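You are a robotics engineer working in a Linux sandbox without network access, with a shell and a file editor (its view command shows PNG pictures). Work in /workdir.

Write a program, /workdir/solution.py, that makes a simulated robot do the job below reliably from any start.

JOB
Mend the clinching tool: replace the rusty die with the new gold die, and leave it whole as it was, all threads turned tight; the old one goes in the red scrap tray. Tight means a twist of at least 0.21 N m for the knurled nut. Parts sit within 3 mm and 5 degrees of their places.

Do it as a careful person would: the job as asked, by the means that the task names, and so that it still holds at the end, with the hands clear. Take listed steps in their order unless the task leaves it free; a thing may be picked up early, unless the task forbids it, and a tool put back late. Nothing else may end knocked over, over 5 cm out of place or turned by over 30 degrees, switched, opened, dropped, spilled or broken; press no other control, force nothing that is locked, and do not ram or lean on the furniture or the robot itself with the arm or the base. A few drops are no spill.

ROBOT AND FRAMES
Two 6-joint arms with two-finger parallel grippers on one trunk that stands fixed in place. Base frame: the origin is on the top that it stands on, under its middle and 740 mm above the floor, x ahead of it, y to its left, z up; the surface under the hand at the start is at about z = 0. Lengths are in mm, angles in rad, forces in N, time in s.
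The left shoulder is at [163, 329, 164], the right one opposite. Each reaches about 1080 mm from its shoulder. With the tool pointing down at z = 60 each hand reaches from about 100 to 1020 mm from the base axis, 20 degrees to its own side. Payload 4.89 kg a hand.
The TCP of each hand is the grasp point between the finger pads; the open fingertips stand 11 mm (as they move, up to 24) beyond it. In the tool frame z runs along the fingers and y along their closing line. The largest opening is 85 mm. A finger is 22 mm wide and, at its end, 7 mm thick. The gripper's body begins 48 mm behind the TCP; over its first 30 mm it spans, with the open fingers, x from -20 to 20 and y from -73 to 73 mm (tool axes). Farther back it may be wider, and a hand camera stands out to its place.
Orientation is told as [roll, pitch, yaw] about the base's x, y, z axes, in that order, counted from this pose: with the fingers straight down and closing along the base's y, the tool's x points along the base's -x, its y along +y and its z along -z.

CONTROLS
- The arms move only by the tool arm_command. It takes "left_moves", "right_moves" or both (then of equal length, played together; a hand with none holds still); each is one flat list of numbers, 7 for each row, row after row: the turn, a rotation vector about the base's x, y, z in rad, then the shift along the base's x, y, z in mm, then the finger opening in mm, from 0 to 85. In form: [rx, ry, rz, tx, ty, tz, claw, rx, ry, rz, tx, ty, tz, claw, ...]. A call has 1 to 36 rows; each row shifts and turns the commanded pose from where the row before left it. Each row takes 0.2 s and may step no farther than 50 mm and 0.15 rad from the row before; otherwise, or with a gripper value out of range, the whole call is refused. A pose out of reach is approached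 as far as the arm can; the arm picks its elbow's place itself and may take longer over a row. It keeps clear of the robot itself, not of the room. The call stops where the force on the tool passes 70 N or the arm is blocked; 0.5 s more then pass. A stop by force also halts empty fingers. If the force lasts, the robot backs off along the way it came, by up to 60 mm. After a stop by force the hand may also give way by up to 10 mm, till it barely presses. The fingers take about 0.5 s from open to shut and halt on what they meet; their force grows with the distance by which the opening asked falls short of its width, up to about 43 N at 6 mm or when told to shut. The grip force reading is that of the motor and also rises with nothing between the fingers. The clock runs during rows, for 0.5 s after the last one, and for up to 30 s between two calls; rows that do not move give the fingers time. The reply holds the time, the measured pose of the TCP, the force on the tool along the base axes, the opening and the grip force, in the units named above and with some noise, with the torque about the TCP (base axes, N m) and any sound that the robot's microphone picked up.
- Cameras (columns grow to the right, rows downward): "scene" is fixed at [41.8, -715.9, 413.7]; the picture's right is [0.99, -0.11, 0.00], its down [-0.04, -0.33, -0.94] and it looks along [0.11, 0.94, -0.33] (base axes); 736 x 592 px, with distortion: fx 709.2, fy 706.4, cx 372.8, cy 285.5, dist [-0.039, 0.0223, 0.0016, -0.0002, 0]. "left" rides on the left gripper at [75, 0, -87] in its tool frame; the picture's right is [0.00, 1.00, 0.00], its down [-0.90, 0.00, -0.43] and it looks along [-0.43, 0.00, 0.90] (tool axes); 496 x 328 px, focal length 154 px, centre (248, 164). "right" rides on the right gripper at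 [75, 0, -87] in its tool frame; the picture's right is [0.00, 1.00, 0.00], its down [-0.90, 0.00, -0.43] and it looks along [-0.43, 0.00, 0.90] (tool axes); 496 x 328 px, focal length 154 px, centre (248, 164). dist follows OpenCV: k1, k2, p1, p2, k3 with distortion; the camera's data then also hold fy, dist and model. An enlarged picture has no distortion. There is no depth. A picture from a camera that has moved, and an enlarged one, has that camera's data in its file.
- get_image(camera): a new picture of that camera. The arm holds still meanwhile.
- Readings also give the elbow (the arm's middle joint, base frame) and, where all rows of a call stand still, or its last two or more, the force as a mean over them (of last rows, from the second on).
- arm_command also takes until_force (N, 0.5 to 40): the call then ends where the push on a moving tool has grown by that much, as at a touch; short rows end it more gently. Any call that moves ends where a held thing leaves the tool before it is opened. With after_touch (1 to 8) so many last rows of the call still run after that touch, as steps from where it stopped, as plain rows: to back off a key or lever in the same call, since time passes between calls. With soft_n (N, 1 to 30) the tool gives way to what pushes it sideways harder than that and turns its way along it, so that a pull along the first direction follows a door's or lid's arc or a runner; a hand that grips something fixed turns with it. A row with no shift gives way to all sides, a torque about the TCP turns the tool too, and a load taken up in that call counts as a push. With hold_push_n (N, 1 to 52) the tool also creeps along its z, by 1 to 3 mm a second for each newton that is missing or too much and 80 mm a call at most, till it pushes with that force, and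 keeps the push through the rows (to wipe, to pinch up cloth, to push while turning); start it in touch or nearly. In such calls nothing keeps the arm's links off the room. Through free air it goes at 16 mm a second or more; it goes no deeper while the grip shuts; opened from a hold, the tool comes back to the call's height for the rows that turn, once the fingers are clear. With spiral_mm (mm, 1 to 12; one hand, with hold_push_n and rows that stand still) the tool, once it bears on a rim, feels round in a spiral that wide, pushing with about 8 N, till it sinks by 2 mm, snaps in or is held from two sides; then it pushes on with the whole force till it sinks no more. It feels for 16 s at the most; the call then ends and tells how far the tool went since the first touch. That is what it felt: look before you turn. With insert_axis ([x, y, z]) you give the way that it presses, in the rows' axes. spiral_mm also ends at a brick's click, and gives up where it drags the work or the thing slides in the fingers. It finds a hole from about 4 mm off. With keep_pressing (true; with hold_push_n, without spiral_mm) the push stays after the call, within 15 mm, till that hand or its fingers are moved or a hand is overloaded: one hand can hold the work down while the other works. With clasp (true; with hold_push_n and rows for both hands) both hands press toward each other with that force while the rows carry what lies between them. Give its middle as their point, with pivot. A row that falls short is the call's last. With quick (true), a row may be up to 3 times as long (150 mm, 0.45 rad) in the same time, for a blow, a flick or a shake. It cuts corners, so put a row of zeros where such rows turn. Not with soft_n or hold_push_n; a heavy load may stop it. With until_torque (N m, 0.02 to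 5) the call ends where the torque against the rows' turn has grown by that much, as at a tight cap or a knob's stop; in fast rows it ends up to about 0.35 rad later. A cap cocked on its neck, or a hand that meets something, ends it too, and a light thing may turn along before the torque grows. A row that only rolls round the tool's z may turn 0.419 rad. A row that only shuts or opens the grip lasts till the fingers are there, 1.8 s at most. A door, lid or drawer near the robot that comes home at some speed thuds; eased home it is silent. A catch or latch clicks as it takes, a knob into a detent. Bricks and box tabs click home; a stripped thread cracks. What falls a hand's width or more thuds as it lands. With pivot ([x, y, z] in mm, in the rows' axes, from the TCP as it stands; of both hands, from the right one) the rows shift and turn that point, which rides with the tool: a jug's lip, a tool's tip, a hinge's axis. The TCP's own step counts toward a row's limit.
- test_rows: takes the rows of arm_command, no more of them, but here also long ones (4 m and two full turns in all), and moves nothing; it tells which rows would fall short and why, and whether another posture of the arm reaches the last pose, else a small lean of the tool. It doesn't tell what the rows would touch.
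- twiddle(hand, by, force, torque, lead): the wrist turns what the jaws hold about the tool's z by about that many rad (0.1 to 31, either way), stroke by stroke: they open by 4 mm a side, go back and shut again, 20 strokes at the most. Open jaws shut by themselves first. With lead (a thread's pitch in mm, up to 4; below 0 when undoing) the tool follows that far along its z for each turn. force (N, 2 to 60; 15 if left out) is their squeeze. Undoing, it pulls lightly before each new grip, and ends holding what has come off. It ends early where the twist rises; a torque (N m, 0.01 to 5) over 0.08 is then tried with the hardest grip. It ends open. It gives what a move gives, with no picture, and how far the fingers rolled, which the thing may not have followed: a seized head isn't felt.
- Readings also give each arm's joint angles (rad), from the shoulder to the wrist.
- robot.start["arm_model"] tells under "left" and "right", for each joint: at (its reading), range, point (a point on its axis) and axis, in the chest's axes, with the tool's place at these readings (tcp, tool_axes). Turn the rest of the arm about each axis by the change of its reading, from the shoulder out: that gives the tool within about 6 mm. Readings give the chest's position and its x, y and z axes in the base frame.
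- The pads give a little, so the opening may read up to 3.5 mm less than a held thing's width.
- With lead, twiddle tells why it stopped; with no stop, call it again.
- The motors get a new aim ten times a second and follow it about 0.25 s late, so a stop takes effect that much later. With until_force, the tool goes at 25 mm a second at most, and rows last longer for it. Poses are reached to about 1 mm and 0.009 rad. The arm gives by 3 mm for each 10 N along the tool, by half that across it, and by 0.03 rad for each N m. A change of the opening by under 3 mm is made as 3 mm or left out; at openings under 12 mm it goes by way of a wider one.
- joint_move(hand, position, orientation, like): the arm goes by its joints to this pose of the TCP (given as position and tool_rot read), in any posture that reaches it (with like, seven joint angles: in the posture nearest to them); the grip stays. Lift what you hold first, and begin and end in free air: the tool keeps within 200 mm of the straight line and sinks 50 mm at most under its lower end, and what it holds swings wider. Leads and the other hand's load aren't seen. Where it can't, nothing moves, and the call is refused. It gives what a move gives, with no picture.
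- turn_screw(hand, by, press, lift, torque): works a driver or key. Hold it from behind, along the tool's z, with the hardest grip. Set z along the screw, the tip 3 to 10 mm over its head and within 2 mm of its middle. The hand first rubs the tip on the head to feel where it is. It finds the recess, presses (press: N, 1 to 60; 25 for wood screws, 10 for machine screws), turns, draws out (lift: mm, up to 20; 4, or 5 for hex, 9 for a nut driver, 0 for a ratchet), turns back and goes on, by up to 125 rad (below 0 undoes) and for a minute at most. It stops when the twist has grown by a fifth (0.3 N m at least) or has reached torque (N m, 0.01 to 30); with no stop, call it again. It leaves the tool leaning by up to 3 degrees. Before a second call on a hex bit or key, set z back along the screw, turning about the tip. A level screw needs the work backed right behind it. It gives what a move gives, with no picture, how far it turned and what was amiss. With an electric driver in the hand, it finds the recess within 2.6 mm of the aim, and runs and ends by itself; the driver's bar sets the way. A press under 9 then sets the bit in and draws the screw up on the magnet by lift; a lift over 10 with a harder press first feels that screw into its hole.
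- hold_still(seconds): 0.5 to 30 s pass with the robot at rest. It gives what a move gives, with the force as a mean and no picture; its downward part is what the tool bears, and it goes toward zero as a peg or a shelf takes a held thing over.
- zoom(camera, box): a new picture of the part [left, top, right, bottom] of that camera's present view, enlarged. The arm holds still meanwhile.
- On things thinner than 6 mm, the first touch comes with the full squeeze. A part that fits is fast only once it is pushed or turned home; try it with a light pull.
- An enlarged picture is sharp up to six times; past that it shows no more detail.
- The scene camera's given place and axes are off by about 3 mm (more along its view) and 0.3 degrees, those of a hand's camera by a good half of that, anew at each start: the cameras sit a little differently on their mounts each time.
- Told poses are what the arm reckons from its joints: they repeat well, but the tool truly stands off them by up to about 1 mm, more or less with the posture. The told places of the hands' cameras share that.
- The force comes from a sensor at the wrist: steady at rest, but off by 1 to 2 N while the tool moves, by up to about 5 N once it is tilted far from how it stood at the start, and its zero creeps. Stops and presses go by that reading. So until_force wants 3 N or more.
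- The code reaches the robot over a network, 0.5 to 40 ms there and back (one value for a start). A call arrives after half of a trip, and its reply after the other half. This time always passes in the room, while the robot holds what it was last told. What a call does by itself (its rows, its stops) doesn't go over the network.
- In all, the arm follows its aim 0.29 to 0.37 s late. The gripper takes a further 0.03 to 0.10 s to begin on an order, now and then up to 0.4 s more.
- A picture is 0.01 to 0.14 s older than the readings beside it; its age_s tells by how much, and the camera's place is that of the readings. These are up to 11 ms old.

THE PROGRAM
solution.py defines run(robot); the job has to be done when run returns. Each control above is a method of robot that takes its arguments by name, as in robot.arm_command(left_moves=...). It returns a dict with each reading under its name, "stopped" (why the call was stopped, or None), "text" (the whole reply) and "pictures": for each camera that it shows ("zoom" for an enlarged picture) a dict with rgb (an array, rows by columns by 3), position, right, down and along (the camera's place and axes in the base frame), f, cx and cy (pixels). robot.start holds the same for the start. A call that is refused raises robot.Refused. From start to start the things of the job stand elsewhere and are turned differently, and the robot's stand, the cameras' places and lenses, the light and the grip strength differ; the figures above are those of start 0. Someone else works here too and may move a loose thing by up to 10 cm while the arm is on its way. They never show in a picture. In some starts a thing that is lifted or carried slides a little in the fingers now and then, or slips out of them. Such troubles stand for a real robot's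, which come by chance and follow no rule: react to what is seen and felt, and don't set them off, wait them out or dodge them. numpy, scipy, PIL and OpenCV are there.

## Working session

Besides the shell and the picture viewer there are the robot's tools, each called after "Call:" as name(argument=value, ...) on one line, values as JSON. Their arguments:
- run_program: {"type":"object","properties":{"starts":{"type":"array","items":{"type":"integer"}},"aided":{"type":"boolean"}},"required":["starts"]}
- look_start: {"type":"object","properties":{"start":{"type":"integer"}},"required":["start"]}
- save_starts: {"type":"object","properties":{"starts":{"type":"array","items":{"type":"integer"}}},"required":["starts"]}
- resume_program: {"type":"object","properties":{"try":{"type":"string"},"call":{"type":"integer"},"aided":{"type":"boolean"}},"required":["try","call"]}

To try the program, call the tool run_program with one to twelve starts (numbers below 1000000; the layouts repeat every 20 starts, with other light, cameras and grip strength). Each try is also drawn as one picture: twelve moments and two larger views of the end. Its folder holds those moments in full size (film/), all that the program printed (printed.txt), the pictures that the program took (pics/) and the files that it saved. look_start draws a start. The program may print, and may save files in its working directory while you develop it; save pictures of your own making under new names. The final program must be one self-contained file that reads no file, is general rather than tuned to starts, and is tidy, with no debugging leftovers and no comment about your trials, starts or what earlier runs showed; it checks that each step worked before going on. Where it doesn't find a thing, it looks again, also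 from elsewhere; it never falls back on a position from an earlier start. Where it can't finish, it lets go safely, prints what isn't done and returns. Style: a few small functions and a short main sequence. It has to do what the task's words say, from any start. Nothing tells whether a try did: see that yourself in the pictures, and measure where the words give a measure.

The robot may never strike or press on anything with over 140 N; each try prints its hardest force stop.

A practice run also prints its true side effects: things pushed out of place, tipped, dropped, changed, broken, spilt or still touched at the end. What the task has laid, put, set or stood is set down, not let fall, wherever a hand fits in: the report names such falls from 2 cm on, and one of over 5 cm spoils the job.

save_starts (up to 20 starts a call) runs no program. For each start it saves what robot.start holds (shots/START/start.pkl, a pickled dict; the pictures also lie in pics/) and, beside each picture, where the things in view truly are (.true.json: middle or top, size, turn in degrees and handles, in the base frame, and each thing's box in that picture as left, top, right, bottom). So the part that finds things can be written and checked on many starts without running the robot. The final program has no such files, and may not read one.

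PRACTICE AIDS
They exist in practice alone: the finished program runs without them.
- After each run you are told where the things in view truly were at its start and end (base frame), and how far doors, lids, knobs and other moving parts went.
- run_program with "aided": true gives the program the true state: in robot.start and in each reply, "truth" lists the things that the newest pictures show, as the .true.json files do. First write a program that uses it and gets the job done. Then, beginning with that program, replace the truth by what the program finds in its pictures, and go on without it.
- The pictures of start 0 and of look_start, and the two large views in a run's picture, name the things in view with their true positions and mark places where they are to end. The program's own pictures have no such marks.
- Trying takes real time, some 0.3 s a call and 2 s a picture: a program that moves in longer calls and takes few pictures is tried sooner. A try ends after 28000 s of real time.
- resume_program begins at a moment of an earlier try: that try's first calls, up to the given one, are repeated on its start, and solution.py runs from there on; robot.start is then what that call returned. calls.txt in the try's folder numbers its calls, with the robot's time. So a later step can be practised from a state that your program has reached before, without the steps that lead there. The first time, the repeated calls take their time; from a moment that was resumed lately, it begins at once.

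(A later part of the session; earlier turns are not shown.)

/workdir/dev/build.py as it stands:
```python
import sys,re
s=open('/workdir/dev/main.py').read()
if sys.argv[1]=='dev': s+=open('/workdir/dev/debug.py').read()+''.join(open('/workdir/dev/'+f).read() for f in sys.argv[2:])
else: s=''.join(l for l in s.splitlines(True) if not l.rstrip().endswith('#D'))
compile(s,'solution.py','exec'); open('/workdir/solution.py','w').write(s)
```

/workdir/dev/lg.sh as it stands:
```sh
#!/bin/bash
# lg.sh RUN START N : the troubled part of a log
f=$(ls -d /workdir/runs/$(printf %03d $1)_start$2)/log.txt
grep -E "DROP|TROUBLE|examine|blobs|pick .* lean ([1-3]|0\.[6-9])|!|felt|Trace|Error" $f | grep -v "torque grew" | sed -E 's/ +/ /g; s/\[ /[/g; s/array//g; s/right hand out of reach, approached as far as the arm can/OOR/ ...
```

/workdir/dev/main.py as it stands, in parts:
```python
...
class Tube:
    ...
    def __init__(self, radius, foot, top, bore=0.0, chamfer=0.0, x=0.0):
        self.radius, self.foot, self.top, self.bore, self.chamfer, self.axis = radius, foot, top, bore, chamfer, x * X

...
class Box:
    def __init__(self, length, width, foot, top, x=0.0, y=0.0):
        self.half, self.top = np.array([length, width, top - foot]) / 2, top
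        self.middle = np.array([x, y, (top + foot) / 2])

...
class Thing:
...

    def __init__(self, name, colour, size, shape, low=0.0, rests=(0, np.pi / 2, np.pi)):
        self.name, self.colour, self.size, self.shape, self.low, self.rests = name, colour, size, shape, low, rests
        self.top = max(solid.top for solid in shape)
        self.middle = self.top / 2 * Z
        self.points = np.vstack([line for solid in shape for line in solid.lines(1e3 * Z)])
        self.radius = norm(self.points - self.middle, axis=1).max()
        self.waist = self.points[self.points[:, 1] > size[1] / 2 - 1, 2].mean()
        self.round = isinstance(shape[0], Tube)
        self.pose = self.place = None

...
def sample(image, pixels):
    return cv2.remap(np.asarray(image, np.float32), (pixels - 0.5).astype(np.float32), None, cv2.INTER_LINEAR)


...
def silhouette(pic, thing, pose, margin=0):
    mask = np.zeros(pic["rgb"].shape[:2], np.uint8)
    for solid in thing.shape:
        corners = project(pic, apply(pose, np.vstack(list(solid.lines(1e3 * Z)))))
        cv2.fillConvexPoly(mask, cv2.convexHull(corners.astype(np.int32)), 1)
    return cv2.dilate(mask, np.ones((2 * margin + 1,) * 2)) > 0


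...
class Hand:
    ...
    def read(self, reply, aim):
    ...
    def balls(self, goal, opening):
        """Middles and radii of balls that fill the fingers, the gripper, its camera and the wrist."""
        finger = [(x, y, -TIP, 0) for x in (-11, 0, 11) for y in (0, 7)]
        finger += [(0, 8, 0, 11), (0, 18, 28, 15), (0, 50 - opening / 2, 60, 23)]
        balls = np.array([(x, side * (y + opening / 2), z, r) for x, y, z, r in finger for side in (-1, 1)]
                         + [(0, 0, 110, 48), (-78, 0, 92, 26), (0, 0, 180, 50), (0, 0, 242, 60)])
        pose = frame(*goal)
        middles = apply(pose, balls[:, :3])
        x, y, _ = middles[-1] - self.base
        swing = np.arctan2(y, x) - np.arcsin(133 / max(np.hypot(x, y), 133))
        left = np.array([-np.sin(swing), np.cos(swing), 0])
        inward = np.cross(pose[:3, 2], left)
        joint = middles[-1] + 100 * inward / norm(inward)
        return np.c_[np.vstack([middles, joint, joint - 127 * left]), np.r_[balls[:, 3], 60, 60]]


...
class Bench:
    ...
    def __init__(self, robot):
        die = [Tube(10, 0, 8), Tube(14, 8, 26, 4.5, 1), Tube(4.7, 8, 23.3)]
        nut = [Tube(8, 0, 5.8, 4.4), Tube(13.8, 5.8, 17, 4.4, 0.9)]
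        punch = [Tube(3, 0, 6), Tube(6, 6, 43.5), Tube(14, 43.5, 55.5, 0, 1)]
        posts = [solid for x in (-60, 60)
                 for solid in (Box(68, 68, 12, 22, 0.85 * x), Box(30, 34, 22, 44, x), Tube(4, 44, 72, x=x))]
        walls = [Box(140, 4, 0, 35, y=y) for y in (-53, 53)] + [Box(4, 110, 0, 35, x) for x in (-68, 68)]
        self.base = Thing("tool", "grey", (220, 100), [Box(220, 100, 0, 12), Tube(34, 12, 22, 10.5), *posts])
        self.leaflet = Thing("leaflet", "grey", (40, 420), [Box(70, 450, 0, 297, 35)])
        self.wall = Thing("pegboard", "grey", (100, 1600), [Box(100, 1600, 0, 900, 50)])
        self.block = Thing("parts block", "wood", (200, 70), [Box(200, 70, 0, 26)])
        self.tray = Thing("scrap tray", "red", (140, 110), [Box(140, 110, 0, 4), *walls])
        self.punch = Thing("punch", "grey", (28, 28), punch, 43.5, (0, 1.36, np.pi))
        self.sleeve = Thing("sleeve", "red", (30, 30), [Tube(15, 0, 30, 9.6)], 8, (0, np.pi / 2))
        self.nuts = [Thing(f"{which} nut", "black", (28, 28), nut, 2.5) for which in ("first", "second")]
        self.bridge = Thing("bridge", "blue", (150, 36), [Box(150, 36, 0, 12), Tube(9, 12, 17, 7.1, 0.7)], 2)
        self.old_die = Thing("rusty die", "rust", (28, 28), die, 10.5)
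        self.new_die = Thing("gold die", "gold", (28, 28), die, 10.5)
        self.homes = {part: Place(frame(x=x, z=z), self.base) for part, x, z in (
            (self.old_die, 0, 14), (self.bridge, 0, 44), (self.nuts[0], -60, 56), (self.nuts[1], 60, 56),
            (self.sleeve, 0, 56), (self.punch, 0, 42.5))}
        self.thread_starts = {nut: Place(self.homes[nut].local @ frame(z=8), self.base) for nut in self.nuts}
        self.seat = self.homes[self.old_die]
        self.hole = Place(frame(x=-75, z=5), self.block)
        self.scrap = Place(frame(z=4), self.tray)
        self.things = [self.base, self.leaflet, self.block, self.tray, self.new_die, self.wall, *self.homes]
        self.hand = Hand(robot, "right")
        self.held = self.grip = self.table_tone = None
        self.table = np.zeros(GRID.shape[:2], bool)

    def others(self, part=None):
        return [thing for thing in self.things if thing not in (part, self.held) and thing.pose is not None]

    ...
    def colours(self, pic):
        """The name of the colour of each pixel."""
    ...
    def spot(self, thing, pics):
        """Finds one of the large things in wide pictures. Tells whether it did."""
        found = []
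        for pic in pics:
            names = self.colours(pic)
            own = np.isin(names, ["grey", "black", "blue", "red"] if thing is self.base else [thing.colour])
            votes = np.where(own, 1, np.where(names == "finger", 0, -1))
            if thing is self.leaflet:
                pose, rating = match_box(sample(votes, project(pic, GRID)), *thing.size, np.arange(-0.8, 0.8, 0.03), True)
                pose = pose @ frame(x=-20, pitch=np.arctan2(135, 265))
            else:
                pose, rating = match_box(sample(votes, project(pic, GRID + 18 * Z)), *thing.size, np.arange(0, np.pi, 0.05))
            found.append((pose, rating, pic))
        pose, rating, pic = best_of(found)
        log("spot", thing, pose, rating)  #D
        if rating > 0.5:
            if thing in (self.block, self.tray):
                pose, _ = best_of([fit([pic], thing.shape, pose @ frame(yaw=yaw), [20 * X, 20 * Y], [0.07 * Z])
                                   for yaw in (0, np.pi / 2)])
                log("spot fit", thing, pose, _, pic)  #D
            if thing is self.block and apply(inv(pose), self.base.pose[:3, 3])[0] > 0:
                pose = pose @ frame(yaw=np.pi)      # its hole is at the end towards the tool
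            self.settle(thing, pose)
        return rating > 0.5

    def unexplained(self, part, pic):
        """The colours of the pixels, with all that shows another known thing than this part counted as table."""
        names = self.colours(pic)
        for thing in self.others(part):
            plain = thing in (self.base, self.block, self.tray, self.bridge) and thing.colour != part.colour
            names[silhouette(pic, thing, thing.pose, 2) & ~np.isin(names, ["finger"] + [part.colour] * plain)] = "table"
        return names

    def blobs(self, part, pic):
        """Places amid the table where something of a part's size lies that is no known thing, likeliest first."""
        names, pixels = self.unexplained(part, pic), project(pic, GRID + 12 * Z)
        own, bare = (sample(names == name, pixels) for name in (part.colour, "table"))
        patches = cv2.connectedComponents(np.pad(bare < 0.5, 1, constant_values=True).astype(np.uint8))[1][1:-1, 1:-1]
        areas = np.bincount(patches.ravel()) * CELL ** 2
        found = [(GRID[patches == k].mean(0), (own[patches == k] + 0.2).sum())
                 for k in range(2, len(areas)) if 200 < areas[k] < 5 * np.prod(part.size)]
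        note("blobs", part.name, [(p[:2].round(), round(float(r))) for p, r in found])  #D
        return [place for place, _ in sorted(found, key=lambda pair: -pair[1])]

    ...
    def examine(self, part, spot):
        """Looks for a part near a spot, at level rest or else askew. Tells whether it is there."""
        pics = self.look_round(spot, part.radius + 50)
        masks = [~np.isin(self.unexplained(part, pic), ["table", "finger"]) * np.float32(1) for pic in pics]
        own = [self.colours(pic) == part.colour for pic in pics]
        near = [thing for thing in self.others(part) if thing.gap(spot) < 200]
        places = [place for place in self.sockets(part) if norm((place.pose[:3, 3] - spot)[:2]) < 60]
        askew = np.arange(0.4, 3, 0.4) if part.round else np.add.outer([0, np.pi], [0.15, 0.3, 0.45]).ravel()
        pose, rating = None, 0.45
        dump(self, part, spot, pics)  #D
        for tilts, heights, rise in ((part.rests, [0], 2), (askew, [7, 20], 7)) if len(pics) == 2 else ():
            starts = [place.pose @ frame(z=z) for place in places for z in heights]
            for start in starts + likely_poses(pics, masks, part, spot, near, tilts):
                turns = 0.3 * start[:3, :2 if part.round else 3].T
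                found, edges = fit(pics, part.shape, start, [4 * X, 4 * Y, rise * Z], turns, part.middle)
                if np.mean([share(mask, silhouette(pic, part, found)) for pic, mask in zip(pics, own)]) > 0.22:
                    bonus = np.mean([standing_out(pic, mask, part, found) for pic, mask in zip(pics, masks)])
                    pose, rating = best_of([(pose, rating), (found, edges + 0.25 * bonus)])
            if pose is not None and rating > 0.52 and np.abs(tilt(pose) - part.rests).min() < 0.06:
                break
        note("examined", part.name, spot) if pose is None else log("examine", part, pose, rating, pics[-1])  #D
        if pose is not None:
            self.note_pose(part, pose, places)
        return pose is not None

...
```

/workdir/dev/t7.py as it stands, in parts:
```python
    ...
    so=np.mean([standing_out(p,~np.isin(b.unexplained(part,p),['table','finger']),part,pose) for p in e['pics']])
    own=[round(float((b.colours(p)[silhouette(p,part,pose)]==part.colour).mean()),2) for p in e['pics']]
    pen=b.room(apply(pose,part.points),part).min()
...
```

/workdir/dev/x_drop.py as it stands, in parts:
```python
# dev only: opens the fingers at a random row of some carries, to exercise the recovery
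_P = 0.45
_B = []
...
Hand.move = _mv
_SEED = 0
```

View /workdir/pics/m.png

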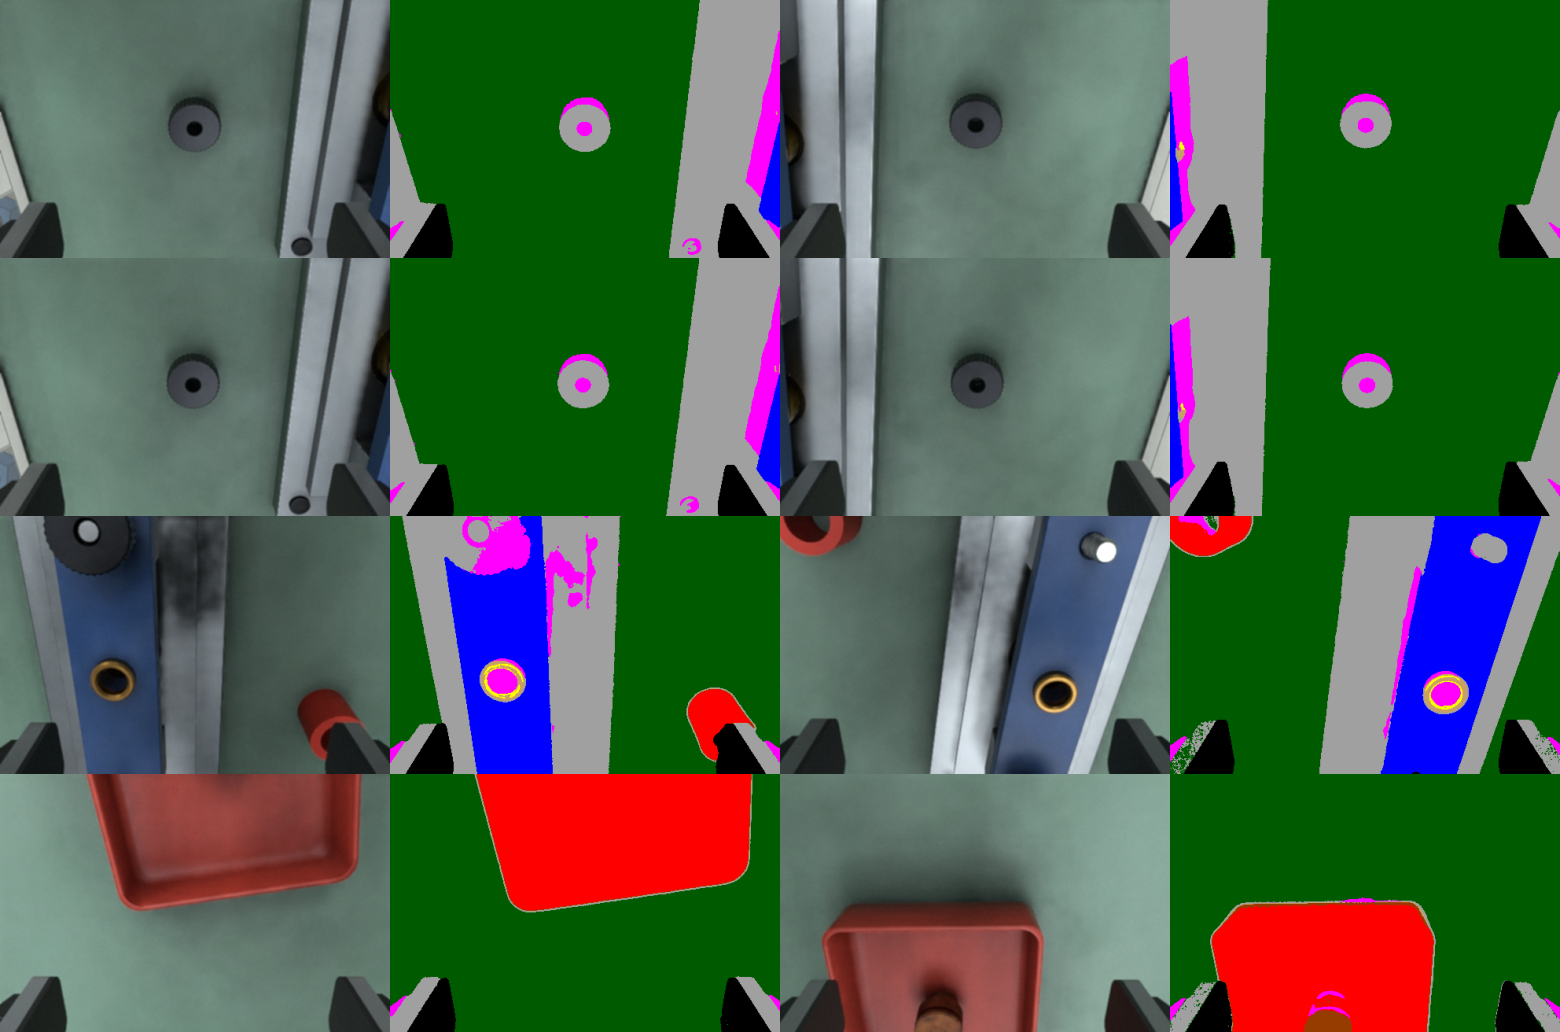

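```bash
cd /workdir; python3 - <<'E'
s=open('/workdir/dev/main.py').read()
def rep(a,b,n=1):
    global s
    assert s.count(a)==n,(s.count(a),a)
    s=s.replace(a,b)
rep('''    def __init__(self, name, colour, size, shape, low=0.0, rests=(0, np.pi / 2, np.pi)):
        self.name, self.colour, self.size, self.shape, self.low, self.rests = name, colour, size, shape, low, rests
''','''    def __init__(self, name, colours, size, shape, low=0.0, rests=(0, np.pi / 2, np.pi)):
        self.name, self.size, self.shape, self.low, self.rests = name, size, shape, low, rests
        self.colours = colours.split()
''')
rep('nut", "black", (28','nut", "black grey", (28')
rep('if thing is self.base else [thing.colour])','if thing is self.base else thing.colours)')
a=s.index('        names = self.colours(pic)\n        for thing in self.others(part):'); b=s.index('    def blobs')
s=s[:a]+'''        names = self.colours(pic)
        left = names
        for thing in self.others(part):
            plain = thing in (self.base, self.block, self.tray, self.bridge)
            telling = ["finger"] + [colour for colour in part.colours if plain and colour not in thing.colours]
            left = np.where(silhouette(pic, thing, thing.pose, 2), np.where(np.isin(names, telling), names, "table"), left)
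        return left

'''+s[b:]
rep('''(sample(names == name, pixels) for name in (part.colour, "table"))''','''(sample(np.isin(names, colours), pixels) for colours in (part.colours, "table"))''')
rep('''        own = [self.colours(pic) == part.colour for pic in pics]''','''        own = [np.maximum(self.colours(pic) == part.colours[0], mask) for pic, mask in zip(pics, masks)]''')
rep("for pic, mask in zip(pics, own)]) > 0.22:","for pic, mask in zip(pics, own)]) > 0.4:")
rep("(0, 0, 180, 50), (0, 0, 242, 60)])","(0, 0, 180, 55), (0, 0, 242, 72)])")
rep("np.r_[balls[:, 3], 60, 60]]","np.r_[balls[:, 3], 80, 80]]")
open('/workdir/dev/main.py','w').write(s)
t=open('/workdir/dev/t7.py').read()
t=t.replace("(b.colours(p)[silhouette(p,part,pose)]==part.colour).mean()","((b.colours(p)==part.colours[0])|~np.isin(b.unexplained(part,p),['table','finger']))[silhouette(p,part,pose)].mean()")
open('/workdir/dev/t7.py','w').write(t)
E
cd dev; export OMP_NUM_THREADS=1 OPENBLAS_NUM_THREADS=1; (timeout 570 python3 t7.py 0 '01[579]' > /tmp/a0.txt 2>&1 &  timeout 570 python3 t7.py 1 '01[579]' > /tmp/a1.txt 2>&1; wait); sort /tmp/a0.txt /tmp/a1.txt | sed -E 's/ +/ /g; s/pass1 //; s/\[ /[/' > /tmp/a.txt; grep -v " no$" /tmp/a.txt; grep -c " no$" /tmp/a.txt; tail -qn1 /tmp/a0.txt /tmp/a1.txt
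```

```text
01520/e0127 punch OK r 0.55 so 0.12 own [0.85, 0.49] pen -5 at [180. 200. 70.] tilt 1 | d 0 tilt 0 4s
01529/e0254 gold die OK r 0.65 so 0.94 own [0.93, 0.94] pen 27 at [176. 283. 14.] tilt 90 | d 0 tilt 90 3s
01529/e0316 bridge OK r 0.75 so 0.73 own [0.97, 0.94] pen 3 at [100. 121. 8.] tilt 179 | d 0 tilt 180 14s
01529/e0532 sleeve OK r 0.99 so 1.00 own [1.0, 1.0] pen 155 at [11. 151. 16.] tilt 0 | d 1 tilt 0 2s
01535/e0038 punch OK r 0.53 so 0.67 own [0.73, 0.66] pen 11 at [310. 248. 11.] tilt 78 | d 1 tilt 78 5s
01740/e0126 punch OK r 0.56 so 0.10 own [0.85, 0.75] pen -5 at [180. 200. 71.] tilt 0 | d 0 tilt 0 5s
01741/e0203 rusty die OK r 0.62 so 0.83 own [0.86, 0.81] pen 0 at [340. -192. 18.] tilt 90 | d 2 tilt 90 4s
01741/e0226 gold die OK r 0.66 so 0.90 own [0.92, 0.89] pen 15 at [362. 66. 14.] tilt 72 | d 1 tilt 72 12s
01741/e0284 bridge OK r 0.88 so 0.97 own [0.98, 0.97] pen 12 at [201. -52. 9.] tilt 0 | d 2 tilt 0 15s
01747/e0046 punch OK r 0.59 so 0.58 own [0.72, 0.48] pen 0 at [261. 287. 11.] tilt 79 | d 1 tilt 78 5s
01747/e0249 second nu OK r 0.66 so 0.75 own [0.88, 0.93] pen 0 at [230. 209. 72.] tilt 1 | d 1 tilt 0 5s
01747/e0289 bridge OK r 0.87 so 0.98 own [0.97, 0.98] pen 5 at [78. 149. 8.] tilt 2 | d 1 tilt 0 14s
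01749/e0033 punch OK r 0.58 so 0.43 own [0.69, 0.72] pen 4 at [258. 217. 19.] tilt 100 | d 1 tilt 100 16s
01752/e0051 sleeve OK r 0.92 so 1.00 own [1.0, 1.0] pen 117 at [-8. 197. 14.] tilt 90 | d 1 tilt 90 3s
01755/e0035 punch OK r 0.80 so 0.83 own [0.86, 0.81] pen 7 at [301. 344. 27.] tilt 180 | d 1 tilt 180 4s
01755/e0066 punch OK r 0.54 so 0.57 own [0.7, 0.46] pen 41 at [93. 190. 10.] tilt 79 | d 1 tilt 78 4s
01755/e0122 sleeve OK r 0.89 so 1.00 own [1.0, 1.0] pen 4 at [146. 104. 14.] tilt 90 | d 1 tilt 90 3s
01755/e0270 first nut OK r 0.52 so 0.71 own [0.84, 0.79] pen 3 at [205. 225. 14.] tilt 89 | absent 4s
01755/e0292 first nut OK r 0.73 so 0.84 own [0.82, 0.93] pen 17 at [203. 242. 9.] tilt 24 | absent 10s
01755/e0434 rusty die OK r 0.62 so 0.91 own [0.94, 0.98] pen 1 at [221. -47. 14.] tilt 97 | absent 13s
01755/e0448 rusty die OK r 0.66 so 0.97 own [0.97, 0.98] pen 6 at [199. -51. 13.] tilt 93 | absent 5s
01756/e0051 sleeve OK r 0.95 so 1.00 own [1.0, 1.0] pen 8 at [254. 163. 15.] tilt 0 | d 0 tilt 0 4s
01756/e0064 sleeve OK r 0.95 so 1.00 own [1.0, 1.0] pen 12 at [317. 95. 15.] tilt 0 | d 1 tilt 0 4s
01756/e0219 bridge OK r 0.79 so 0.95 own [0.98, 0.92] pen 1 at [137. 13. 16.] tilt 17 | d 1 tilt 27 42s
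01756/e0233 bridge OK r 0.88 so 0.96 own [0.96, 0.96] pen 5 at [135. 6. 9.] tilt 0 | d 0 tilt 0 15s
01756/e0295 rusty die OK r 0.70 so 0.87 own [0.79, 0.95] pen -1 at [181. 151. 32.] tilt 44 | d 0 tilt 55 13s
01756/e0312 rusty die OK r 0.71 so 0.84 own [0.84, 0.83] pen 1 at [181. 151. 35.] tilt 61 | d 0 tilt 55 14s
01757/e0063 punch OK r 0.56 so 0.50 own [0.39, 0.62] pen 49 at [323. 303. 11.] tilt 78 | d 0 tilt 78 5s
01757/e0218 first nut OK r 0.82 so 0.93 own [0.92, 0.94] pen 251 at [-34. -125. 15.] tilt 91 | d 1 tilt 90 3s
01757/e0305 first nut OK r 0.82 so 0.93 own [0.93, 0.93] pen 52 at [407. 24. 15.] tilt 91 | d 0 tilt 90 4s
01758/e0188 bridge OK r 0.85 so 0.98 own [0.98, 0.97] pen 33 at [169. 34. 9.] tilt 2 | d 1 tilt 0 15s
01758/e0463 punch OK r 0.49 so 0.54 own [0.45, 0.64] pen -0 at [349. 256. 11.] tilt 79 | d 1 tilt 78 18s
01972/e0330 second nu OK r 0.79 so 0.91 own [0.92, 0.9] pen 39 at [284. 169. 9.] tilt 1 | d 2 tilt 0 4s
01972/e1024 second nu OK r 0.81 so 0.92 own [0.93, 0.91] pen 49 at [294. 155. 14.] tilt 91 | d 1 tilt 90 4s
01972/e1046 second nu OK r 0.81 so 0.92 own [0.91, 0.92] pen 49 at [294. 131. 13.] tilt 91 | d 1 tilt 90 4s
01978/e0369 sleeve OK r 0.99 so 1.00 own [1.0, 1.0] pen 42 at [387. -88. 15.] tilt 0 | d 0 tilt 0 4s
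01979/e0272 gold die OK r 0.86 so 0.94 own [0.95, 0.97] pen 39 at [173. 236. 13.] tilt 2 | d 0 tilt 0 4s
58
01979/e0272 gold die OK  pass1 r 0.86 so 0.94 own [0.95, 0.97] pen 39 at [173. 236.  13.] tilt 2 | d 0 tilt 0 4s
01978/e0369 sleeve OK  pass1 r 0.99 so 1.00 own [1.0, 1.0] pen 42 at [387. -88.  15.] tilt 0 | d 0 tilt 0 4s
```

```bash
cd /workdir; sed -i 's/for pic, mask in zip(pics, own)\]) > 0.4:/for pic, mask in zip(pics, own)]) > 0.33:/' dev/main.py; sed -i 's/^_P = 0.45/_P = 0.3/; s/^_SEED = 0/_SEED = 1/' dev/x_drop.py; sed -i "s/ex = \[l for l in r\['text'\].split('\\\\n') if l and not l.startswith((/&'stops so far', 'hardest press', /" dev/debug.py; grep -n "ex = " dev/debug.py | cut -c1-160; python3 dev/build.py dev x_drop.py
```

```text
18:                ex = [l for l in r['text'].split('\n') if l and not l.startswith(('stops so far', 'hardest press', 'left_', 'right_', 'chest', 't:', 'left jo
```

Call:
run_program(starts=[80,81,82,83,84,85,86,87,88,89,90,91], aided=true)

```text
start 80: the program ran to its end; ended at 897 s after 596 calls; force stops 0; side effects: none; picture: runs/020_start80/film.png
truly, at the start (base frame, mm): gold die middle [86.0, 44.0, 13.0], turned -21.0 degrees; guide bridge middle [180.0, 200.0, 53.0], turned -90.0 degrees; red spring sleeve middle [180.0, 200.0, 71.0], turned -90.0 degrees; punch middle [180.0, 200.0, 70.0], turned -90.0 degrees; knurled nut middle [180.0, 260.0, 65.0], turned -90.0 degrees; knurled nut middle [180.0, 140.0, 65.0], turned -90.0 degrees; red scrap tray top [167.0, -113.0, 4.0], turned -52.0 degrees; leaflet middle [489.0, 129.0, 133.0], turned -80.0 degrees; parts block middle [260.0, 580.0, 13.0], turned -90.0 degrees
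truly, at the end (base frame, mm): gold die middle [180.0, 200.0, 27.0], turned -17.0 degrees; guide bridge middle [180.0, 201.0, 53.0], turned -90.0 degrees; red spring sleeve middle [294.0, 200.0, 15.0], turned -108.0 degrees; punch middle [260.0, 505.0, 33.0], turned -90.0 degrees; knurled nut middle [294.0, 123.0, 9.0], turned 41.0 degrees; knurled nut middle [271.0, 46.0, 9.0], turned 68.0 degrees; rusty die middle [167.0, -114.0, 17.0], turned -84.0 degrees; red scrap tray top [167.0, -113.0, 4.0], turned -52.0 degrees; red scrap tray middle [167.0, -113.0, 18.0], turned -52.0 degrees; leaflet middle [489.0, 129.0, 133.0], turned -80.0 degrees
Stopped: there is no place in reach for the first nut. Not done: tighten the first nut, tighten the second nut, put on the sleeve, put in the punch

start 81: the program ran to its end; ended at 4898 s after 1394 calls; force stops 0; side effects: none; picture: runs/020_start81/film.png
truly, at the start (base frame, mm): gold die middle [391.0, 78.0, 13.0], turned -149.0 degrees; guide bridge middle [280.0, 50.0, 53.0], turned -90.0 degrees; red spring sleeve middle [280.0, 50.0, 71.0], turned -90.0 degrees; punch middle [280.0, 50.0, 70.0], turned -90.0 degrees; knurled nut middle [280.0, 110.0, 65.0], turned -90.0 degrees; knurled nut middle [280.0, -10.0, 65.0], turned -90.0 degrees; red scrap tray top [332.0, -213.0, 4.0], turned -122.0 degrees; leaflet middle [589.0, -23.0, 133.0], turned -80.0 degrees; parts block middle [360.0, 430.0, 13.0], turned -90.0 degrees; red scrap tray middle [332.0, -213.0, 18.0], turned -122.0 degrees
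truly, at the end (base frame, mm): gold die middle [391.0, 78.0, 13.0], turned -149.0 degrees; guide bridge middle [280.0, 50.0, 53.0], turned -90.0 degrees; red spring sleeve middle [280.0, 50.0, 71.0], turned -90.0 degrees; knurled nut middle [280.0, 110.0, 65.0], turned -90.0 degrees; red scrap tray top [332.0, -213.0, 4.0], turned -122.0 degrees; parts block middle [360.0, 430.0, 13.0], turned -90.0 degrees
Stopped: the punch was not found. Not done: take out the punch, take off the sleeve, take off the first nut, take off the second nut, take off the bridge, scrap the rusty die, seat the gold die, put on the bridge, tighten the first nut, tighten the second nut, put on the sleeve, put in the punch

start 82: the program ran to its end; ended at 1221 s after 590 calls; force stops 0; side effects: none; picture: runs/020_start82/film.png
truly, at the start (base frame, mm): gold die middle [176.0, 104.0, 13.0], turned -127.0 degrees; guide bridge middle [280.0, 50.0, 53.0], turned -90.0 degrees; red spring sleeve middle [280.0, 50.0, 71.0], turned -90.0 degrees; punch middle [280.0, 50.0, 70.0], turned -90.0 degrees; knurled nut middle [280.0, 110.0, 65.0], turned -90.0 degrees; knurled nut middle [280.0, -10.0, 65.0], turned -90.0 degrees; red scrap tray top [418.0, -339.0, 4.0], turned -53.0 degrees; leaflet middle [483.0, 50.0, 133.0], turned -87.0 degrees; red scrap tray middle [418.0, -339.0, 18.0], turned -53.0 degrees; parts block middle [360.0, 430.0, 13.0], turned -90.0 degrees
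truly, at the end (base frame, mm): guide bridge middle [280.0, 50.0, 53.0], turned -90.0 degrees; red spring sleeve middle [280.0, 49.0, 71.0], turned -90.0 degrees; punch middle [280.0, 50.0, 70.0], turned 104.0 degrees; knurled nut middle [280.0, 110.0, 64.0], turned -29.0 degrees; knurled nut middle [280.0, -10.0, 64.0], turned -31.0 degrees; rusty die middle [420.0, -339.0, 17.0], turned -114.0 degrees; red scrap tray top [418.0, -339.0, 4.0], turned -53.0 degrees; leaflet middle [491.0, 49.0, 133.0], turned -87.0 degrees
The tool is mended.

start 83: the program ran to its end; ended at 812 s after 479 calls; force stops 0; side effects: none; picture: runs/020_start83/film.png
truly, at the start (base frame, mm): guide bridge middle [280.0, 100.0, 53.0], turned -90.0 degrees; red spring sleeve middle [280.0, 100.0, 71.0], turned -90.0 degrees; punch middle [280.0, 100.0, 70.0], turned -90.0 degrees; knurled nut middle [280.0, 160.0, 65.0], turned -90.0 degrees; knurled nut middle [280.0, 40.0, 65.0], turned -90.0 degrees; red scrap tray top [260.0, -182.0, 4.0], turned -97.0 degrees; leaflet middle [540.0, 63.0, 133.0], turned -104.0 degrees; parts block middle [360.0, 480.0, 13.0], turned -90.0 degrees; red scrap tray middle [260.0, -182.0, 18.0], turned -97.0 degrees
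truly, at the end (base frame, mm): guide bridge middle [280.0, 100.0, 53.0], turned -90.0 degrees; red spring sleeve middle [280.0, 101.0, 71.0], turned -90.0 degrees; punch middle [280.0, 100.0, 70.0], turned -90.0 degrees; knurled nut middle [280.0, 160.0, 64.0], turned -119.0 degrees; knurled nut middle [280.0, 40.0, 64.0], turned -35.0 degrees; rusty die middle [260.0, -182.0, 17.0], turned -36.0 degrees; red scrap tray top [260.0, -182.0, 4.0], turned -97.0 degrees; leaflet middle [540.0, 63.0, 133.0], turned -104.0 degrees; red scrap tray middle [260.0, -182.0, 18.0], turned -97.0 degrees
The tool is mended.

start 84: the program ran to its end; ended at 1205 s after 676 calls; force stops 2, the hardest at 70 N; side effects: none; picture: runs/020_start84/film.png
truly, at the start (base frame, mm): gold die middle [198.0, 280.0, 13.0], turned 21.0 degrees; guide bridge middle [280.0, 0.0, 53.0], turned -90.0 degrees; red spring sleeve middle [280.0, 0.0, 71.0], turned -90.0 degrees; punch middle [280.0, 0.0, 70.0], turned -90.0 degrees; knurled nut middle [280.0, 60.0, 65.0], turned -90.0 degrees; knurled nut middle [280.0, -60.0, 65.0], turned -90.0 degrees; red scrap tray top [285.0, -351.0, 4.0], turned -91.0 degrees; leaflet middle [575.0, -41.0, 133.0], turned -101.0 degrees; parts block middle [360.0, 380.0, 13.0], turned -90.0 degrees; red scrap tray middle [285.0, -351.0, 18.0], turned -91.0 degrees
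truly, at the end (base frame, mm): guide bridge middle [280.0, 0.0, 53.0], turned -90.0 degrees; red spring sleeve middle [280.0, -1.0, 71.0], turned -88.0 degrees; punch middle [280.0, 0.0, 70.0], turned -98.0 degrees; knurled nut middle [280.0, 60.0, 64.0], turned 123.0 degrees; knurled nut middle [280.0, -60.0, 64.0], turned -31.0 degrees; leaflet middle [576.0, -41.0, 133.0], turned -101.0 degrees
The tool is mended.

start 85: the program ran to its end; ended at 129 s after 89 calls; force stops 0; side effects: none; picture: runs/020_start85/film.png
truly, at the start (base frame, mm): gold die middle [365.0, 273.0, 13.0], turned -151.0 degrees; guide bridge middle [280.0, 150.0, 53.0], turned -90.0 degrees; red spring sleeve middle [280.0, 150.0, 71.0], turned -90.0 degrees; punch middle [280.0, 150.0, 70.0], turned -90.0 degrees; knurled nut middle [280.0, 210.0, 65.0], turned -90.0 degrees; knurled nut middle [280.0, 90.0, 65.0], turned -90.0 degrees; red scrap tray top [270.0, -239.0, 4.0], turned -82.0 degrees; leaflet middle [519.0, 129.0, 133.0], turned -89.0 degrees; parts block middle [360.0, 530.0, 13.0], turned -90.0 degrees; red scrap tray middle [270.0, -239.0, 18.0], turned -82.0 degrees
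truly, at the end (base frame, mm): gold die middle [365.0, 273.0, 13.0], turned -151.0 degrees; guide bridge middle [280.0, 150.0, 53.0], turned -90.0 degrees; red spring sleeve middle [169.0, 149.0, 15.0], turned -90.0 degrees; punch middle [361.0, 454.0, 33.0], turned -87.0 degrees; knurled nut middle [280.0, 210.0, 65.0], turned -90.0 degrees; knurled nut middle [280.0, 90.0, 65.0], turned -90.0 degrees; red scrap tray top [270.0, -239.0, 4.0], turned -82.0 degrees; leaflet middle [519.0, 129.0, 133.0], turned -89.0 degrees
Stopped: the hand met something on its way. Not done: take off the sleeve, take off the first nut, take off the second nut, take off the bridge, scrap the rusty die, seat the gold die, put on the bridge, tighten the first nut, tighten the second nut, put on the sleeve, put in the punch

start 86: the program ran to its end; ended at 4943 s after 1972 calls; force stops 0; side effects: none; picture: runs/020_start86/film.png
truly, at the start (base frame, mm): gold die middle [421.0, 174.0, 13.0], turned -71.0 degrees; guide bridge middle [280.0, 150.0, 53.0], turned -90.0 degrees; red spring sleeve middle [280.0, 150.0, 71.0], turned -90.0 degrees; punch middle [280.0, 150.0, 70.0], turned -90.0 degrees; knurled nut middle [280.0, 210.0, 65.0], turned -90.0 degrees; knurled nut middle [280.0, 90.0, 65.0], turned -90.0 degrees; rusty die middle [280.0, 150.0, 27.0], turned -90.0 degrees; red scrap tray top [297.0, -169.0, 4.0], turned -103.0 degrees; parts block middle [360.0, 530.0, 13.0], turned -90.0 degrees; leaflet middle [570.0, 28.0, 133.0], turned -87.0 degrees; red scrap tray middle [297.0, -169.0, 18.0], turned -103.0 degrees
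truly, at the end (base frame, mm): gold die middle [421.0, 174.0, 13.0], turned -71.0 degrees; guide bridge middle [280.0, 150.0, 53.0], turned -90.0 degrees; red spring sleeve middle [280.0, 150.0, 71.0], turned -90.0 degrees; punch middle [457.0, 233.0, 10.0], turned -73.0 degrees; knurled nut middle [280.0, 210.0, 65.0], turned -90.0 degrees; knurled nut middle [280.0, 90.0, 65.0], turned -90.0 degrees; rusty die middle [280.0, 150.0, 27.0], turned -90.0 degrees; red scrap tray top [297.0, -169.0, 4.0], turned -103.0 degrees; red scrap tray middle [297.0, -169.0, 18.0], turned -103.0 degrees; leaflet middle [570.0, 28.0, 133.0], turned -87.0 degrees
Stopped: the punch was not found. Not done: take out the punch, take off the sleeve, take off the first nut, take off the second nut, take off the bridge, scrap the rusty die, seat the gold die, put on the bridge, tighten the first nut, tighten the second nut, put on the sleeve, put in the punch

start 87: the program ran to its end; ended at 4741 s after 2208 calls; force stops 0; side effects: none; picture: runs/020_start87/film.png
truly, at the start (base frame, mm): gold die middle [309.0, 302.0, 13.0], turned -117.0 degrees; guide bridge middle [230.0, 150.0, 53.0], turned -90.0 degrees; red spring sleeve middle [230.0, 150.0, 71.0], turned -90.0 degrees; punch middle [230.0, 150.0, 70.0], turned -90.0 degrees; knurled nut middle [230.0, 210.0, 65.0], turned -90.0 degrees; knurled nut middle [230.0, 90.0, 65.0], turned -90.0 degrees; red scrap tray top [329.0, -191.0, 4.0], turned -81.0 degrees; leaflet middle [530.0, 225.0, 133.0], turned -78.0 degrees; parts block middle [310.0, 530.0, 13.0], turned -90.0 degrees; red scrap tray middle [329.0, -191.0, 18.0], turned -81.0 degrees
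truly, at the end (base frame, mm): gold die middle [309.0, 302.0, 13.0], turned -117.0 degrees; guide bridge middle [230.0, 150.0, 53.0], turned -90.0 degrees; red spring sleeve middle [230.0, 150.0, 71.0], turned -90.0 degrees; punch middle [166.0, 358.0, 10.0], turned -113.0 degrees; knurled nut middle [230.0, 210.0, 65.0], turned -90.0 degrees; knurled nut middle [230.0, 90.0, 65.0], turned -90.0 degrees; red scrap tray top [329.0, -191.0, 4.0], turned -81.0 degrees; red scrap tray middle [329.0, -191.0, 18.0], turned -81.0 degrees
Stopped: the punch was not found. Not done: take out the punch, take off the sleeve, take off the first nut, take off the second nut, take off the bridge, scrap the rusty die, seat the gold die, put on the bridge, tighten the first nut, tighten the second nut, put on the sleeve, put in the punch

start 88: the program ran to its end; ended at 978 s after 569 calls; force stops 0; side effects: none; picture: runs/020_start88/film.png
truly, at the start (base frame, mm): gold die middle [219.0, 260.0, 13.0], turned 77.0 degrees; guide bridge middle [280.0, 100.0, 53.0], turned -90.0 degrees; red spring sleeve middle [280.0, 100.0, 71.0], turned -90.0 degrees; punch middle [280.0, 100.0, 70.0], turned -90.0 degrees; knurled nut middle [280.0, 160.0, 65.0], turned -90.0 degrees; knurled nut middle [280.0, 40.0, 65.0], turned -90.0 degrees; red scrap tray top [276.0, -143.0, 4.0], turned -53.0 degrees; parts block middle [360.0, 480.0, 13.0], turned -90.0 degrees; leaflet middle [561.0, 209.0, 133.0], turned -78.0 degrees; red scrap tray middle [276.0, -143.0, 18.0], turned -53.0 degrees
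truly, at the end (base frame, mm): gold die middle [280.0, 100.0, 27.0], turned -81.0 degrees; guide bridge middle [280.0, 100.0, 53.0], turned -90.0 degrees; red spring sleeve middle [280.0, 100.0, 71.0], turned -86.0 degrees; punch middle [280.0, 100.0, 70.0], turned -80.0 degrees; knurled nut middle [280.0, 160.0, 64.0], turned -30.0 degrees; knurled nut middle [280.0, 40.0, 64.0], turned -31.0 degrees; rusty die middle [277.0, -143.0, 17.0], turned -113.0 degrees; red scrap tray top [276.0, -143.0, 4.0], turned -53.0 degrees; leaflet middle [561.0, 209.0, 133.0], turned -78.0 degrees; red scrap tray middle [276.0, -143.0, 18.0], turned -53.0 degrees
The tool is mended.

start 89: the program ran to its end; ended at 963 s after 825 calls; force stops 0; side effects: none; picture: runs/020_start89/film.png
truly, at the start (base frame, mm): guide bridge middle [230.0, 100.0, 53.0], turned -90.0 degrees; red spring sleeve middle [230.0, 100.0, 71.0], turned -90.0 degrees; punch middle [230.0, 100.0, 70.0], turned -90.0 degrees; knurled nut middle [230.0, 160.0, 65.0], turned -90.0 degrees; knurled nut middle [230.0, 40.0, 65.0], turned -90.0 degrees; red scrap tray top [171.0, -257.0, 4.0], turned -58.0 degrees; leaflet middle [454.0, 65.0, 133.0], turned -85.0 degrees; parts block middle [310.0, 480.0, 13.0], turned -90.0 degrees
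truly, at the end (base frame, mm): gold die middle [193.0, 352.0, 13.0], turned -122.0 degrees; guide bridge middle [39.0, 207.0, 9.0], turned -90.0 degrees; red spring sleeve middle [117.0, 177.0, 15.0], turned -86.0 degrees; punch middle [310.0, 405.0, 33.0], turned -84.0 degrees; knurled nut middle [231.0, -74.0, 9.0], turned -6.0 degrees; knurled nut middle [231.0, 274.0, 9.0], turned -12.0 degrees; rusty die middle [155.0, 274.0, 14.0], turned 0.0 degrees; red scrap tray top [171.0, -257.0, 4.0], turned -58.0 degrees; parts block middle [310.0, 480.0, 13.0], turned -90.0 degrees; leaflet middle [454.0, 65.0, 133.0], turned -85.0 degrees
Stopped: the rusty die slipped. Not done: scrap the rusty die, seat the gold die, put on the bridge, tighten the first nut, tighten the second nut, put on the sleeve, put in the punch

start 90: the program ran to its end; ended at 1143 s after 633 calls; force stops 0; side effects: none; picture: runs/020_start90/film.png
truly, at the start (base frame, mm): gold die middle [15.0, 276.0, 13.0], turned -108.0 degrees; guide bridge middle [180.0, 100.0, 53.0], turned -90.0 degrees; red spring sleeve middle [180.0, 100.0, 71.0], turned -90.0 degrees; punch middle [180.0, 100.0, 70.0], turned -90.0 degrees; knurled nut middle [180.0, 160.0, 65.0], turned -90.0 degrees; knurled nut middle [180.0, 40.0, 65.0], turned -90.0 degrees; red scrap tray middle [218.0, -243.0, 18.0], turned -80.0 degrees; parts block middle [260.0, 480.0, 13.0], turned -90.0 degrees
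truly, at the end (base frame, mm): gold die middle [15.0, 276.0, 13.0], turned -108.0 degrees; guide bridge middle [180.0, 100.0, 53.0], turned -90.0 degrees; red spring sleeve middle [180.0, 100.0, 71.0], turned -90.0 degrees; punch middle [66.0, 200.0, 10.0], turned -51.0 degrees; knurled nut middle [180.0, 160.0, 65.0], turned -90.0 degrees; knurled nut middle [180.0, 40.0, 65.0], turned -90.0 degrees; leaflet middle [375.0, 109.0, 133.0], turned -88.0 degrees; parts block middle [260.0, 480.0, 13.0], turned -90.0 degrees
Stopped: the punch slipped. Not done: take out the punch, take off the sleeve, take off the first nut, take off the second nut, take off the bridge, scrap the rusty die, seat the gold die, put on the bridge, tighten the first nut, tighten the second nut, put on the sleeve, put in the punch

start 91: the program ran to its end; ended at 4460 s after 2154 calls; force stops 0; side effects: none; picture: runs/020_start91/film.png
truly, at the start (base frame, mm): gold die middle [144.0, 238.0, 13.0], turned -143.0 degrees; guide bridge middle [230.0, 100.0, 53.0], turned -90.0 degrees; red spring sleeve middle [230.0, 100.0, 71.0], turned -90.0 degrees; punch middle [230.0, 100.0, 70.0], turned -90.0 degrees; knurled nut middle [230.0, 160.0, 65.0], turned -90.0 degrees; knurled nut middle [230.0, 40.0, 65.0], turned -90.0 degrees; red scrap tray top [297.0, -301.0, 4.0], turned -77.0 degrees; leaflet middle [433.0, 108.0, 133.0], turned -81.0 degrees
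truly, at the end (base frame, mm): guide bridge middle [230.0, 100.0, 53.0], turned -90.0 degrees; knurled nut middle [230.0, 160.0, 64.0], turned -24.0 degrees; knurled nut middle [230.0, 40.0, 64.0], turned -124.0 degrees; rusty die middle [298.0, -301.0, 17.0], turned -135.0 degrees; red scrap tray top [297.0, -301.0, 4.0], turned -77.0 degrees; red scrap tray middle [297.0, -301.0, 18.0], turned -77.0 degrees
Stopped: the sleeve was not found. Not done: put on the sleeve, put in the punch
```

```bash
cd /workdir; for s in 80 81 85 86 87; do echo == $s; dev/lg.sh 20 $s 400 165 | grep -v "examined" | awk '!seen[substr($0,index($0,"]"),38)]++' | head -14; done
```

```text
== 80
[15s #5] blobs gold die [(([84., 43.]), 17)]
[71s #52] DROP sleeve row 1 at [228.5 200.6 103.7]
[74s #54] TROUBLE the sleeve slipped
[78s #57] blobs sleeve [(([298., 269.]), 147)]
[88s #63] examine sleeve [288.2 254.1 13.6] yaw -118.4 tilt 90 r 0.93 ([295.0, 267.0], -4.0, 151.0, 90)
[99s #66] pick sleeve lean 2.35 at [290.1 258.3 83.37 -0. -0.78 1.07]
[120s #83] blobs sleeve [(([296., 202.]), 124)]
[130s #89] examine sleeve [293.9 186.3 14.2] yaw -91.5 tilt 90 r 0.93 ([293.0, 201.0], -4.0, -180.0, 90)
[141s #92] pick sleeve lean 0.7 at [292.5 217.2 54.26 0. 0.87 1.57]
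[255s #160] DROP first nut row 6 at [65.6 200.9 38.7]
[257s #162] TROUBLE the first nut slipped
[261s #165] blobs first nut [(([209., -176.]), 164), (([112., 177.]), 56), (([195., 183.]), 355), (([207., 201.]), 33)]
[317s #183] examine first nut [112.7 177.2 0.6] yaw -0.0 tilt 2 r 0.79 ([112.0, 177.0], 0.0, -14.0, 0)
[443s #253] DROP second nut row 9 at [294.2 123.7 38.7]
== 81
[19s #6] blobs gold die [(([395., 74.]), 79)]
[50s #21] ! ['heard: thud']
[52s #22] DROP punch row 2 at [297.8 116.3 151.6]
[54s #24] TROUBLE the punch slipped
[58s #27] blobs punch [(([282., -195.]), 111), (([260., 37.]), 132), (([305., -16.]), 40), (([305., 73.]), 34), (([381., -285.]), 76), (([438., 136.]), 49)]
[148s #48] blobs punch [(([332., -225.]), 371), (([271., 46.]), 211), (([321., 78.]), 29), (([436., 134.]), 40)]
[181s #57] blobs punch [(([279., -196.]), 56), (([256., 4.]), 24), (([256., 78.]), 30), (([300., 50.]), 151), (([380., -264.]), 92), (([438., 136.]), 35)]
[231s #72] blobs punch [(([291., -278.]), 50), (([270., 38.]), 221), (([310., 46.]), 34), (([390., -246.]), 81), (([435., 139.]), 43)]
[235s #76] blobs punch [(([280., -195.]), 91), (([289., -275.]), 33), (([280., 44.]), 235), (([389., -220.]), 147)]
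[269s #85] blobs punch [(([364., -274.]), 239), (([286., -194.]), 187), (([281., 52.]), 305), (([355., -145.]), 33), (([435., 131.]), 24)]
[454s #129] TROUBLE the punch was not found
[473s #132] blobs punch [(([260., -276.]), 27), (([282., -195.]), 107), (([275., 71.]), 186), (([305., -9.]), 28), (([389., -273.]), 81), (([437., 135.]), 52)]
[561s #153] blobs punch [(([326., -237.]), 299), (([272., 54.]), 196), (([323., 0.]), 26), (([323., 78.]), 35), (([436., 135.]), 35)]
[592s #162] blobs punch [(([254., -8.]), 54), (([255., 92.]), 74), (([289., -180.]), 58), (([369., -275.]), 105), (([299., 46.]), 114), (([437., 137.]), 45)]
== 85
[17s #5] blobs gold die [(([370., 277.]), 65)]
[46s #30] ! ['stopped in row 5 (right hand): the held thing left the tool; ']
[49s #32] TROUBLE the punch slipped
[53s #35] blobs punch [(([263., 151.]), 159), (([310., 109.]), 40), (([310., 200.]), 55)]
[64s #41] examine punch [277.9 152.1 42.5] yaw 90.2 tilt 2 r 0.54 ([280.0, 150.0], 43.0, -90.0, 0)
[122s #84] DROP sleeve row 8 at [168.6 149.4 43.4]
== 86
[15s #5] blobs gold die [(([424., 176.]), 67)]
[48s #34] DROP punch row 5 at [310.6 266.7 117.5]
[50s #36] TROUBLE the punch slipped
[54s #39] blobs punch [(([259., 76.]), 36), (([291., 156.]), 231)]
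[141s #60] blobs punch [(([310., -186.]), 327), (([271., 149.]), 191), (([322., 123.]), 44), (([323., 197.]), 24)]
[169s #69] blobs punch [(([331., -212.]), 155), (([231., -193.]), 26), (([256., 123.]), 29), (([256., 196.]), 26), (([299., 160.]), 139), (([442., 220.]), 32)]
[195s #78] blobs punch [(([248., -233.]), 32), (([336., -172.]), 189), (([278., 143.]), 256)]
[223s #88] blobs punch [(([319., -199.]), 206), (([251., -120.]), 25), (([316., -91.]), 56), (([286., 144.]), 220)]
[229s #91] blobs punch [(([233., -192.]), 38), (([337., -226.]), 236), (([254., -124.]), 69), (([277., 141.]), 198)]
[411s #176] TROUBLE the punch was not found
[432s #179] blobs punch [(([259., 75.]), 37), (([291., 160.]), 218), (([402., 552.]), 29), (([442., 219.]), 26)]
[514s #200] blobs punch [(([328., -195.]), 251), (([244., -152.]), 60), (([271., 151.]), 219), (([321., 123.]), 27)]
[544s #209] blobs punch [(([255., 110.]), 74), (([254., 208.]), 61), (([341., -207.]), 143), (([298., 106.]), 66), (([298., 204.]), 57)]
[575s #218] blobs punch [(([321., -175.]), 224), (([235., -172.]), 33), (([280., 147.]), 249)]
== 87
[15s #5] blobs gold die [(([312., 303.]), 80)]
[47s #21] DROP punch row 6 at [266.9 284.8 105.4]
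[50s #23] TROUBLE the punch slipped
[54s #26] blobs punch [(([158., 362.]), 83), (([233., 145.]), 269)]
[121s #68] blobs punch [(([160., 361.]), 79), (([217., 151.]), 209), (([270., -179.]), 46), (([264., 122.]), 27), (([323., -279.]), 63), (([328., -114.]), 35), (([39
[149s #77] blobs punch [(([199., 107.]), 45), (([199., 197.]), 27), (([244., 147.]), 176), (([354., -279.]), 48), (([389., -187.]), 75)]
[153s #80] blobs punch [(([157., 366.]), 110), (([227., 158.]), 263), (([275., -142.]), 40), (([354., -205.]), 188)]
[178s #90] blobs punch [(([161., 364.]), 104), (([231., 143.]), 261), (([345., -197.]), 267)]
[184s #93] blobs punch [(([160., 360.]), 61), (([226., 144.]), 226), (([360., -239.]), 242), (([334., -112.]), 36)]
[432s #190] TROUBLE the punch was not found
[452s #193] blobs punch [(([157., 362.]), 83), (([208., 73.]), 38), (([225., 187.]), 124)]
[519s #235] blobs punch [(([160., 362.]), 80), (([217., 153.]), 185), (([267., 121.]), 35), (([267., 200.]), 29), (([371., -222.]), 192)]
[577s #250] blobs punch [(([234., 144.]), 209), (([199., 197.]), 27), (([366., -229.]), 138), (([348., 519.]), 21)]
[582s #253] blobs punch [(([158., 365.]), 116), (([227., 144.]), 227), (([363., -186.]), 175), (([273., -195.]), 25), (([289., -262.]), 29)]
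```

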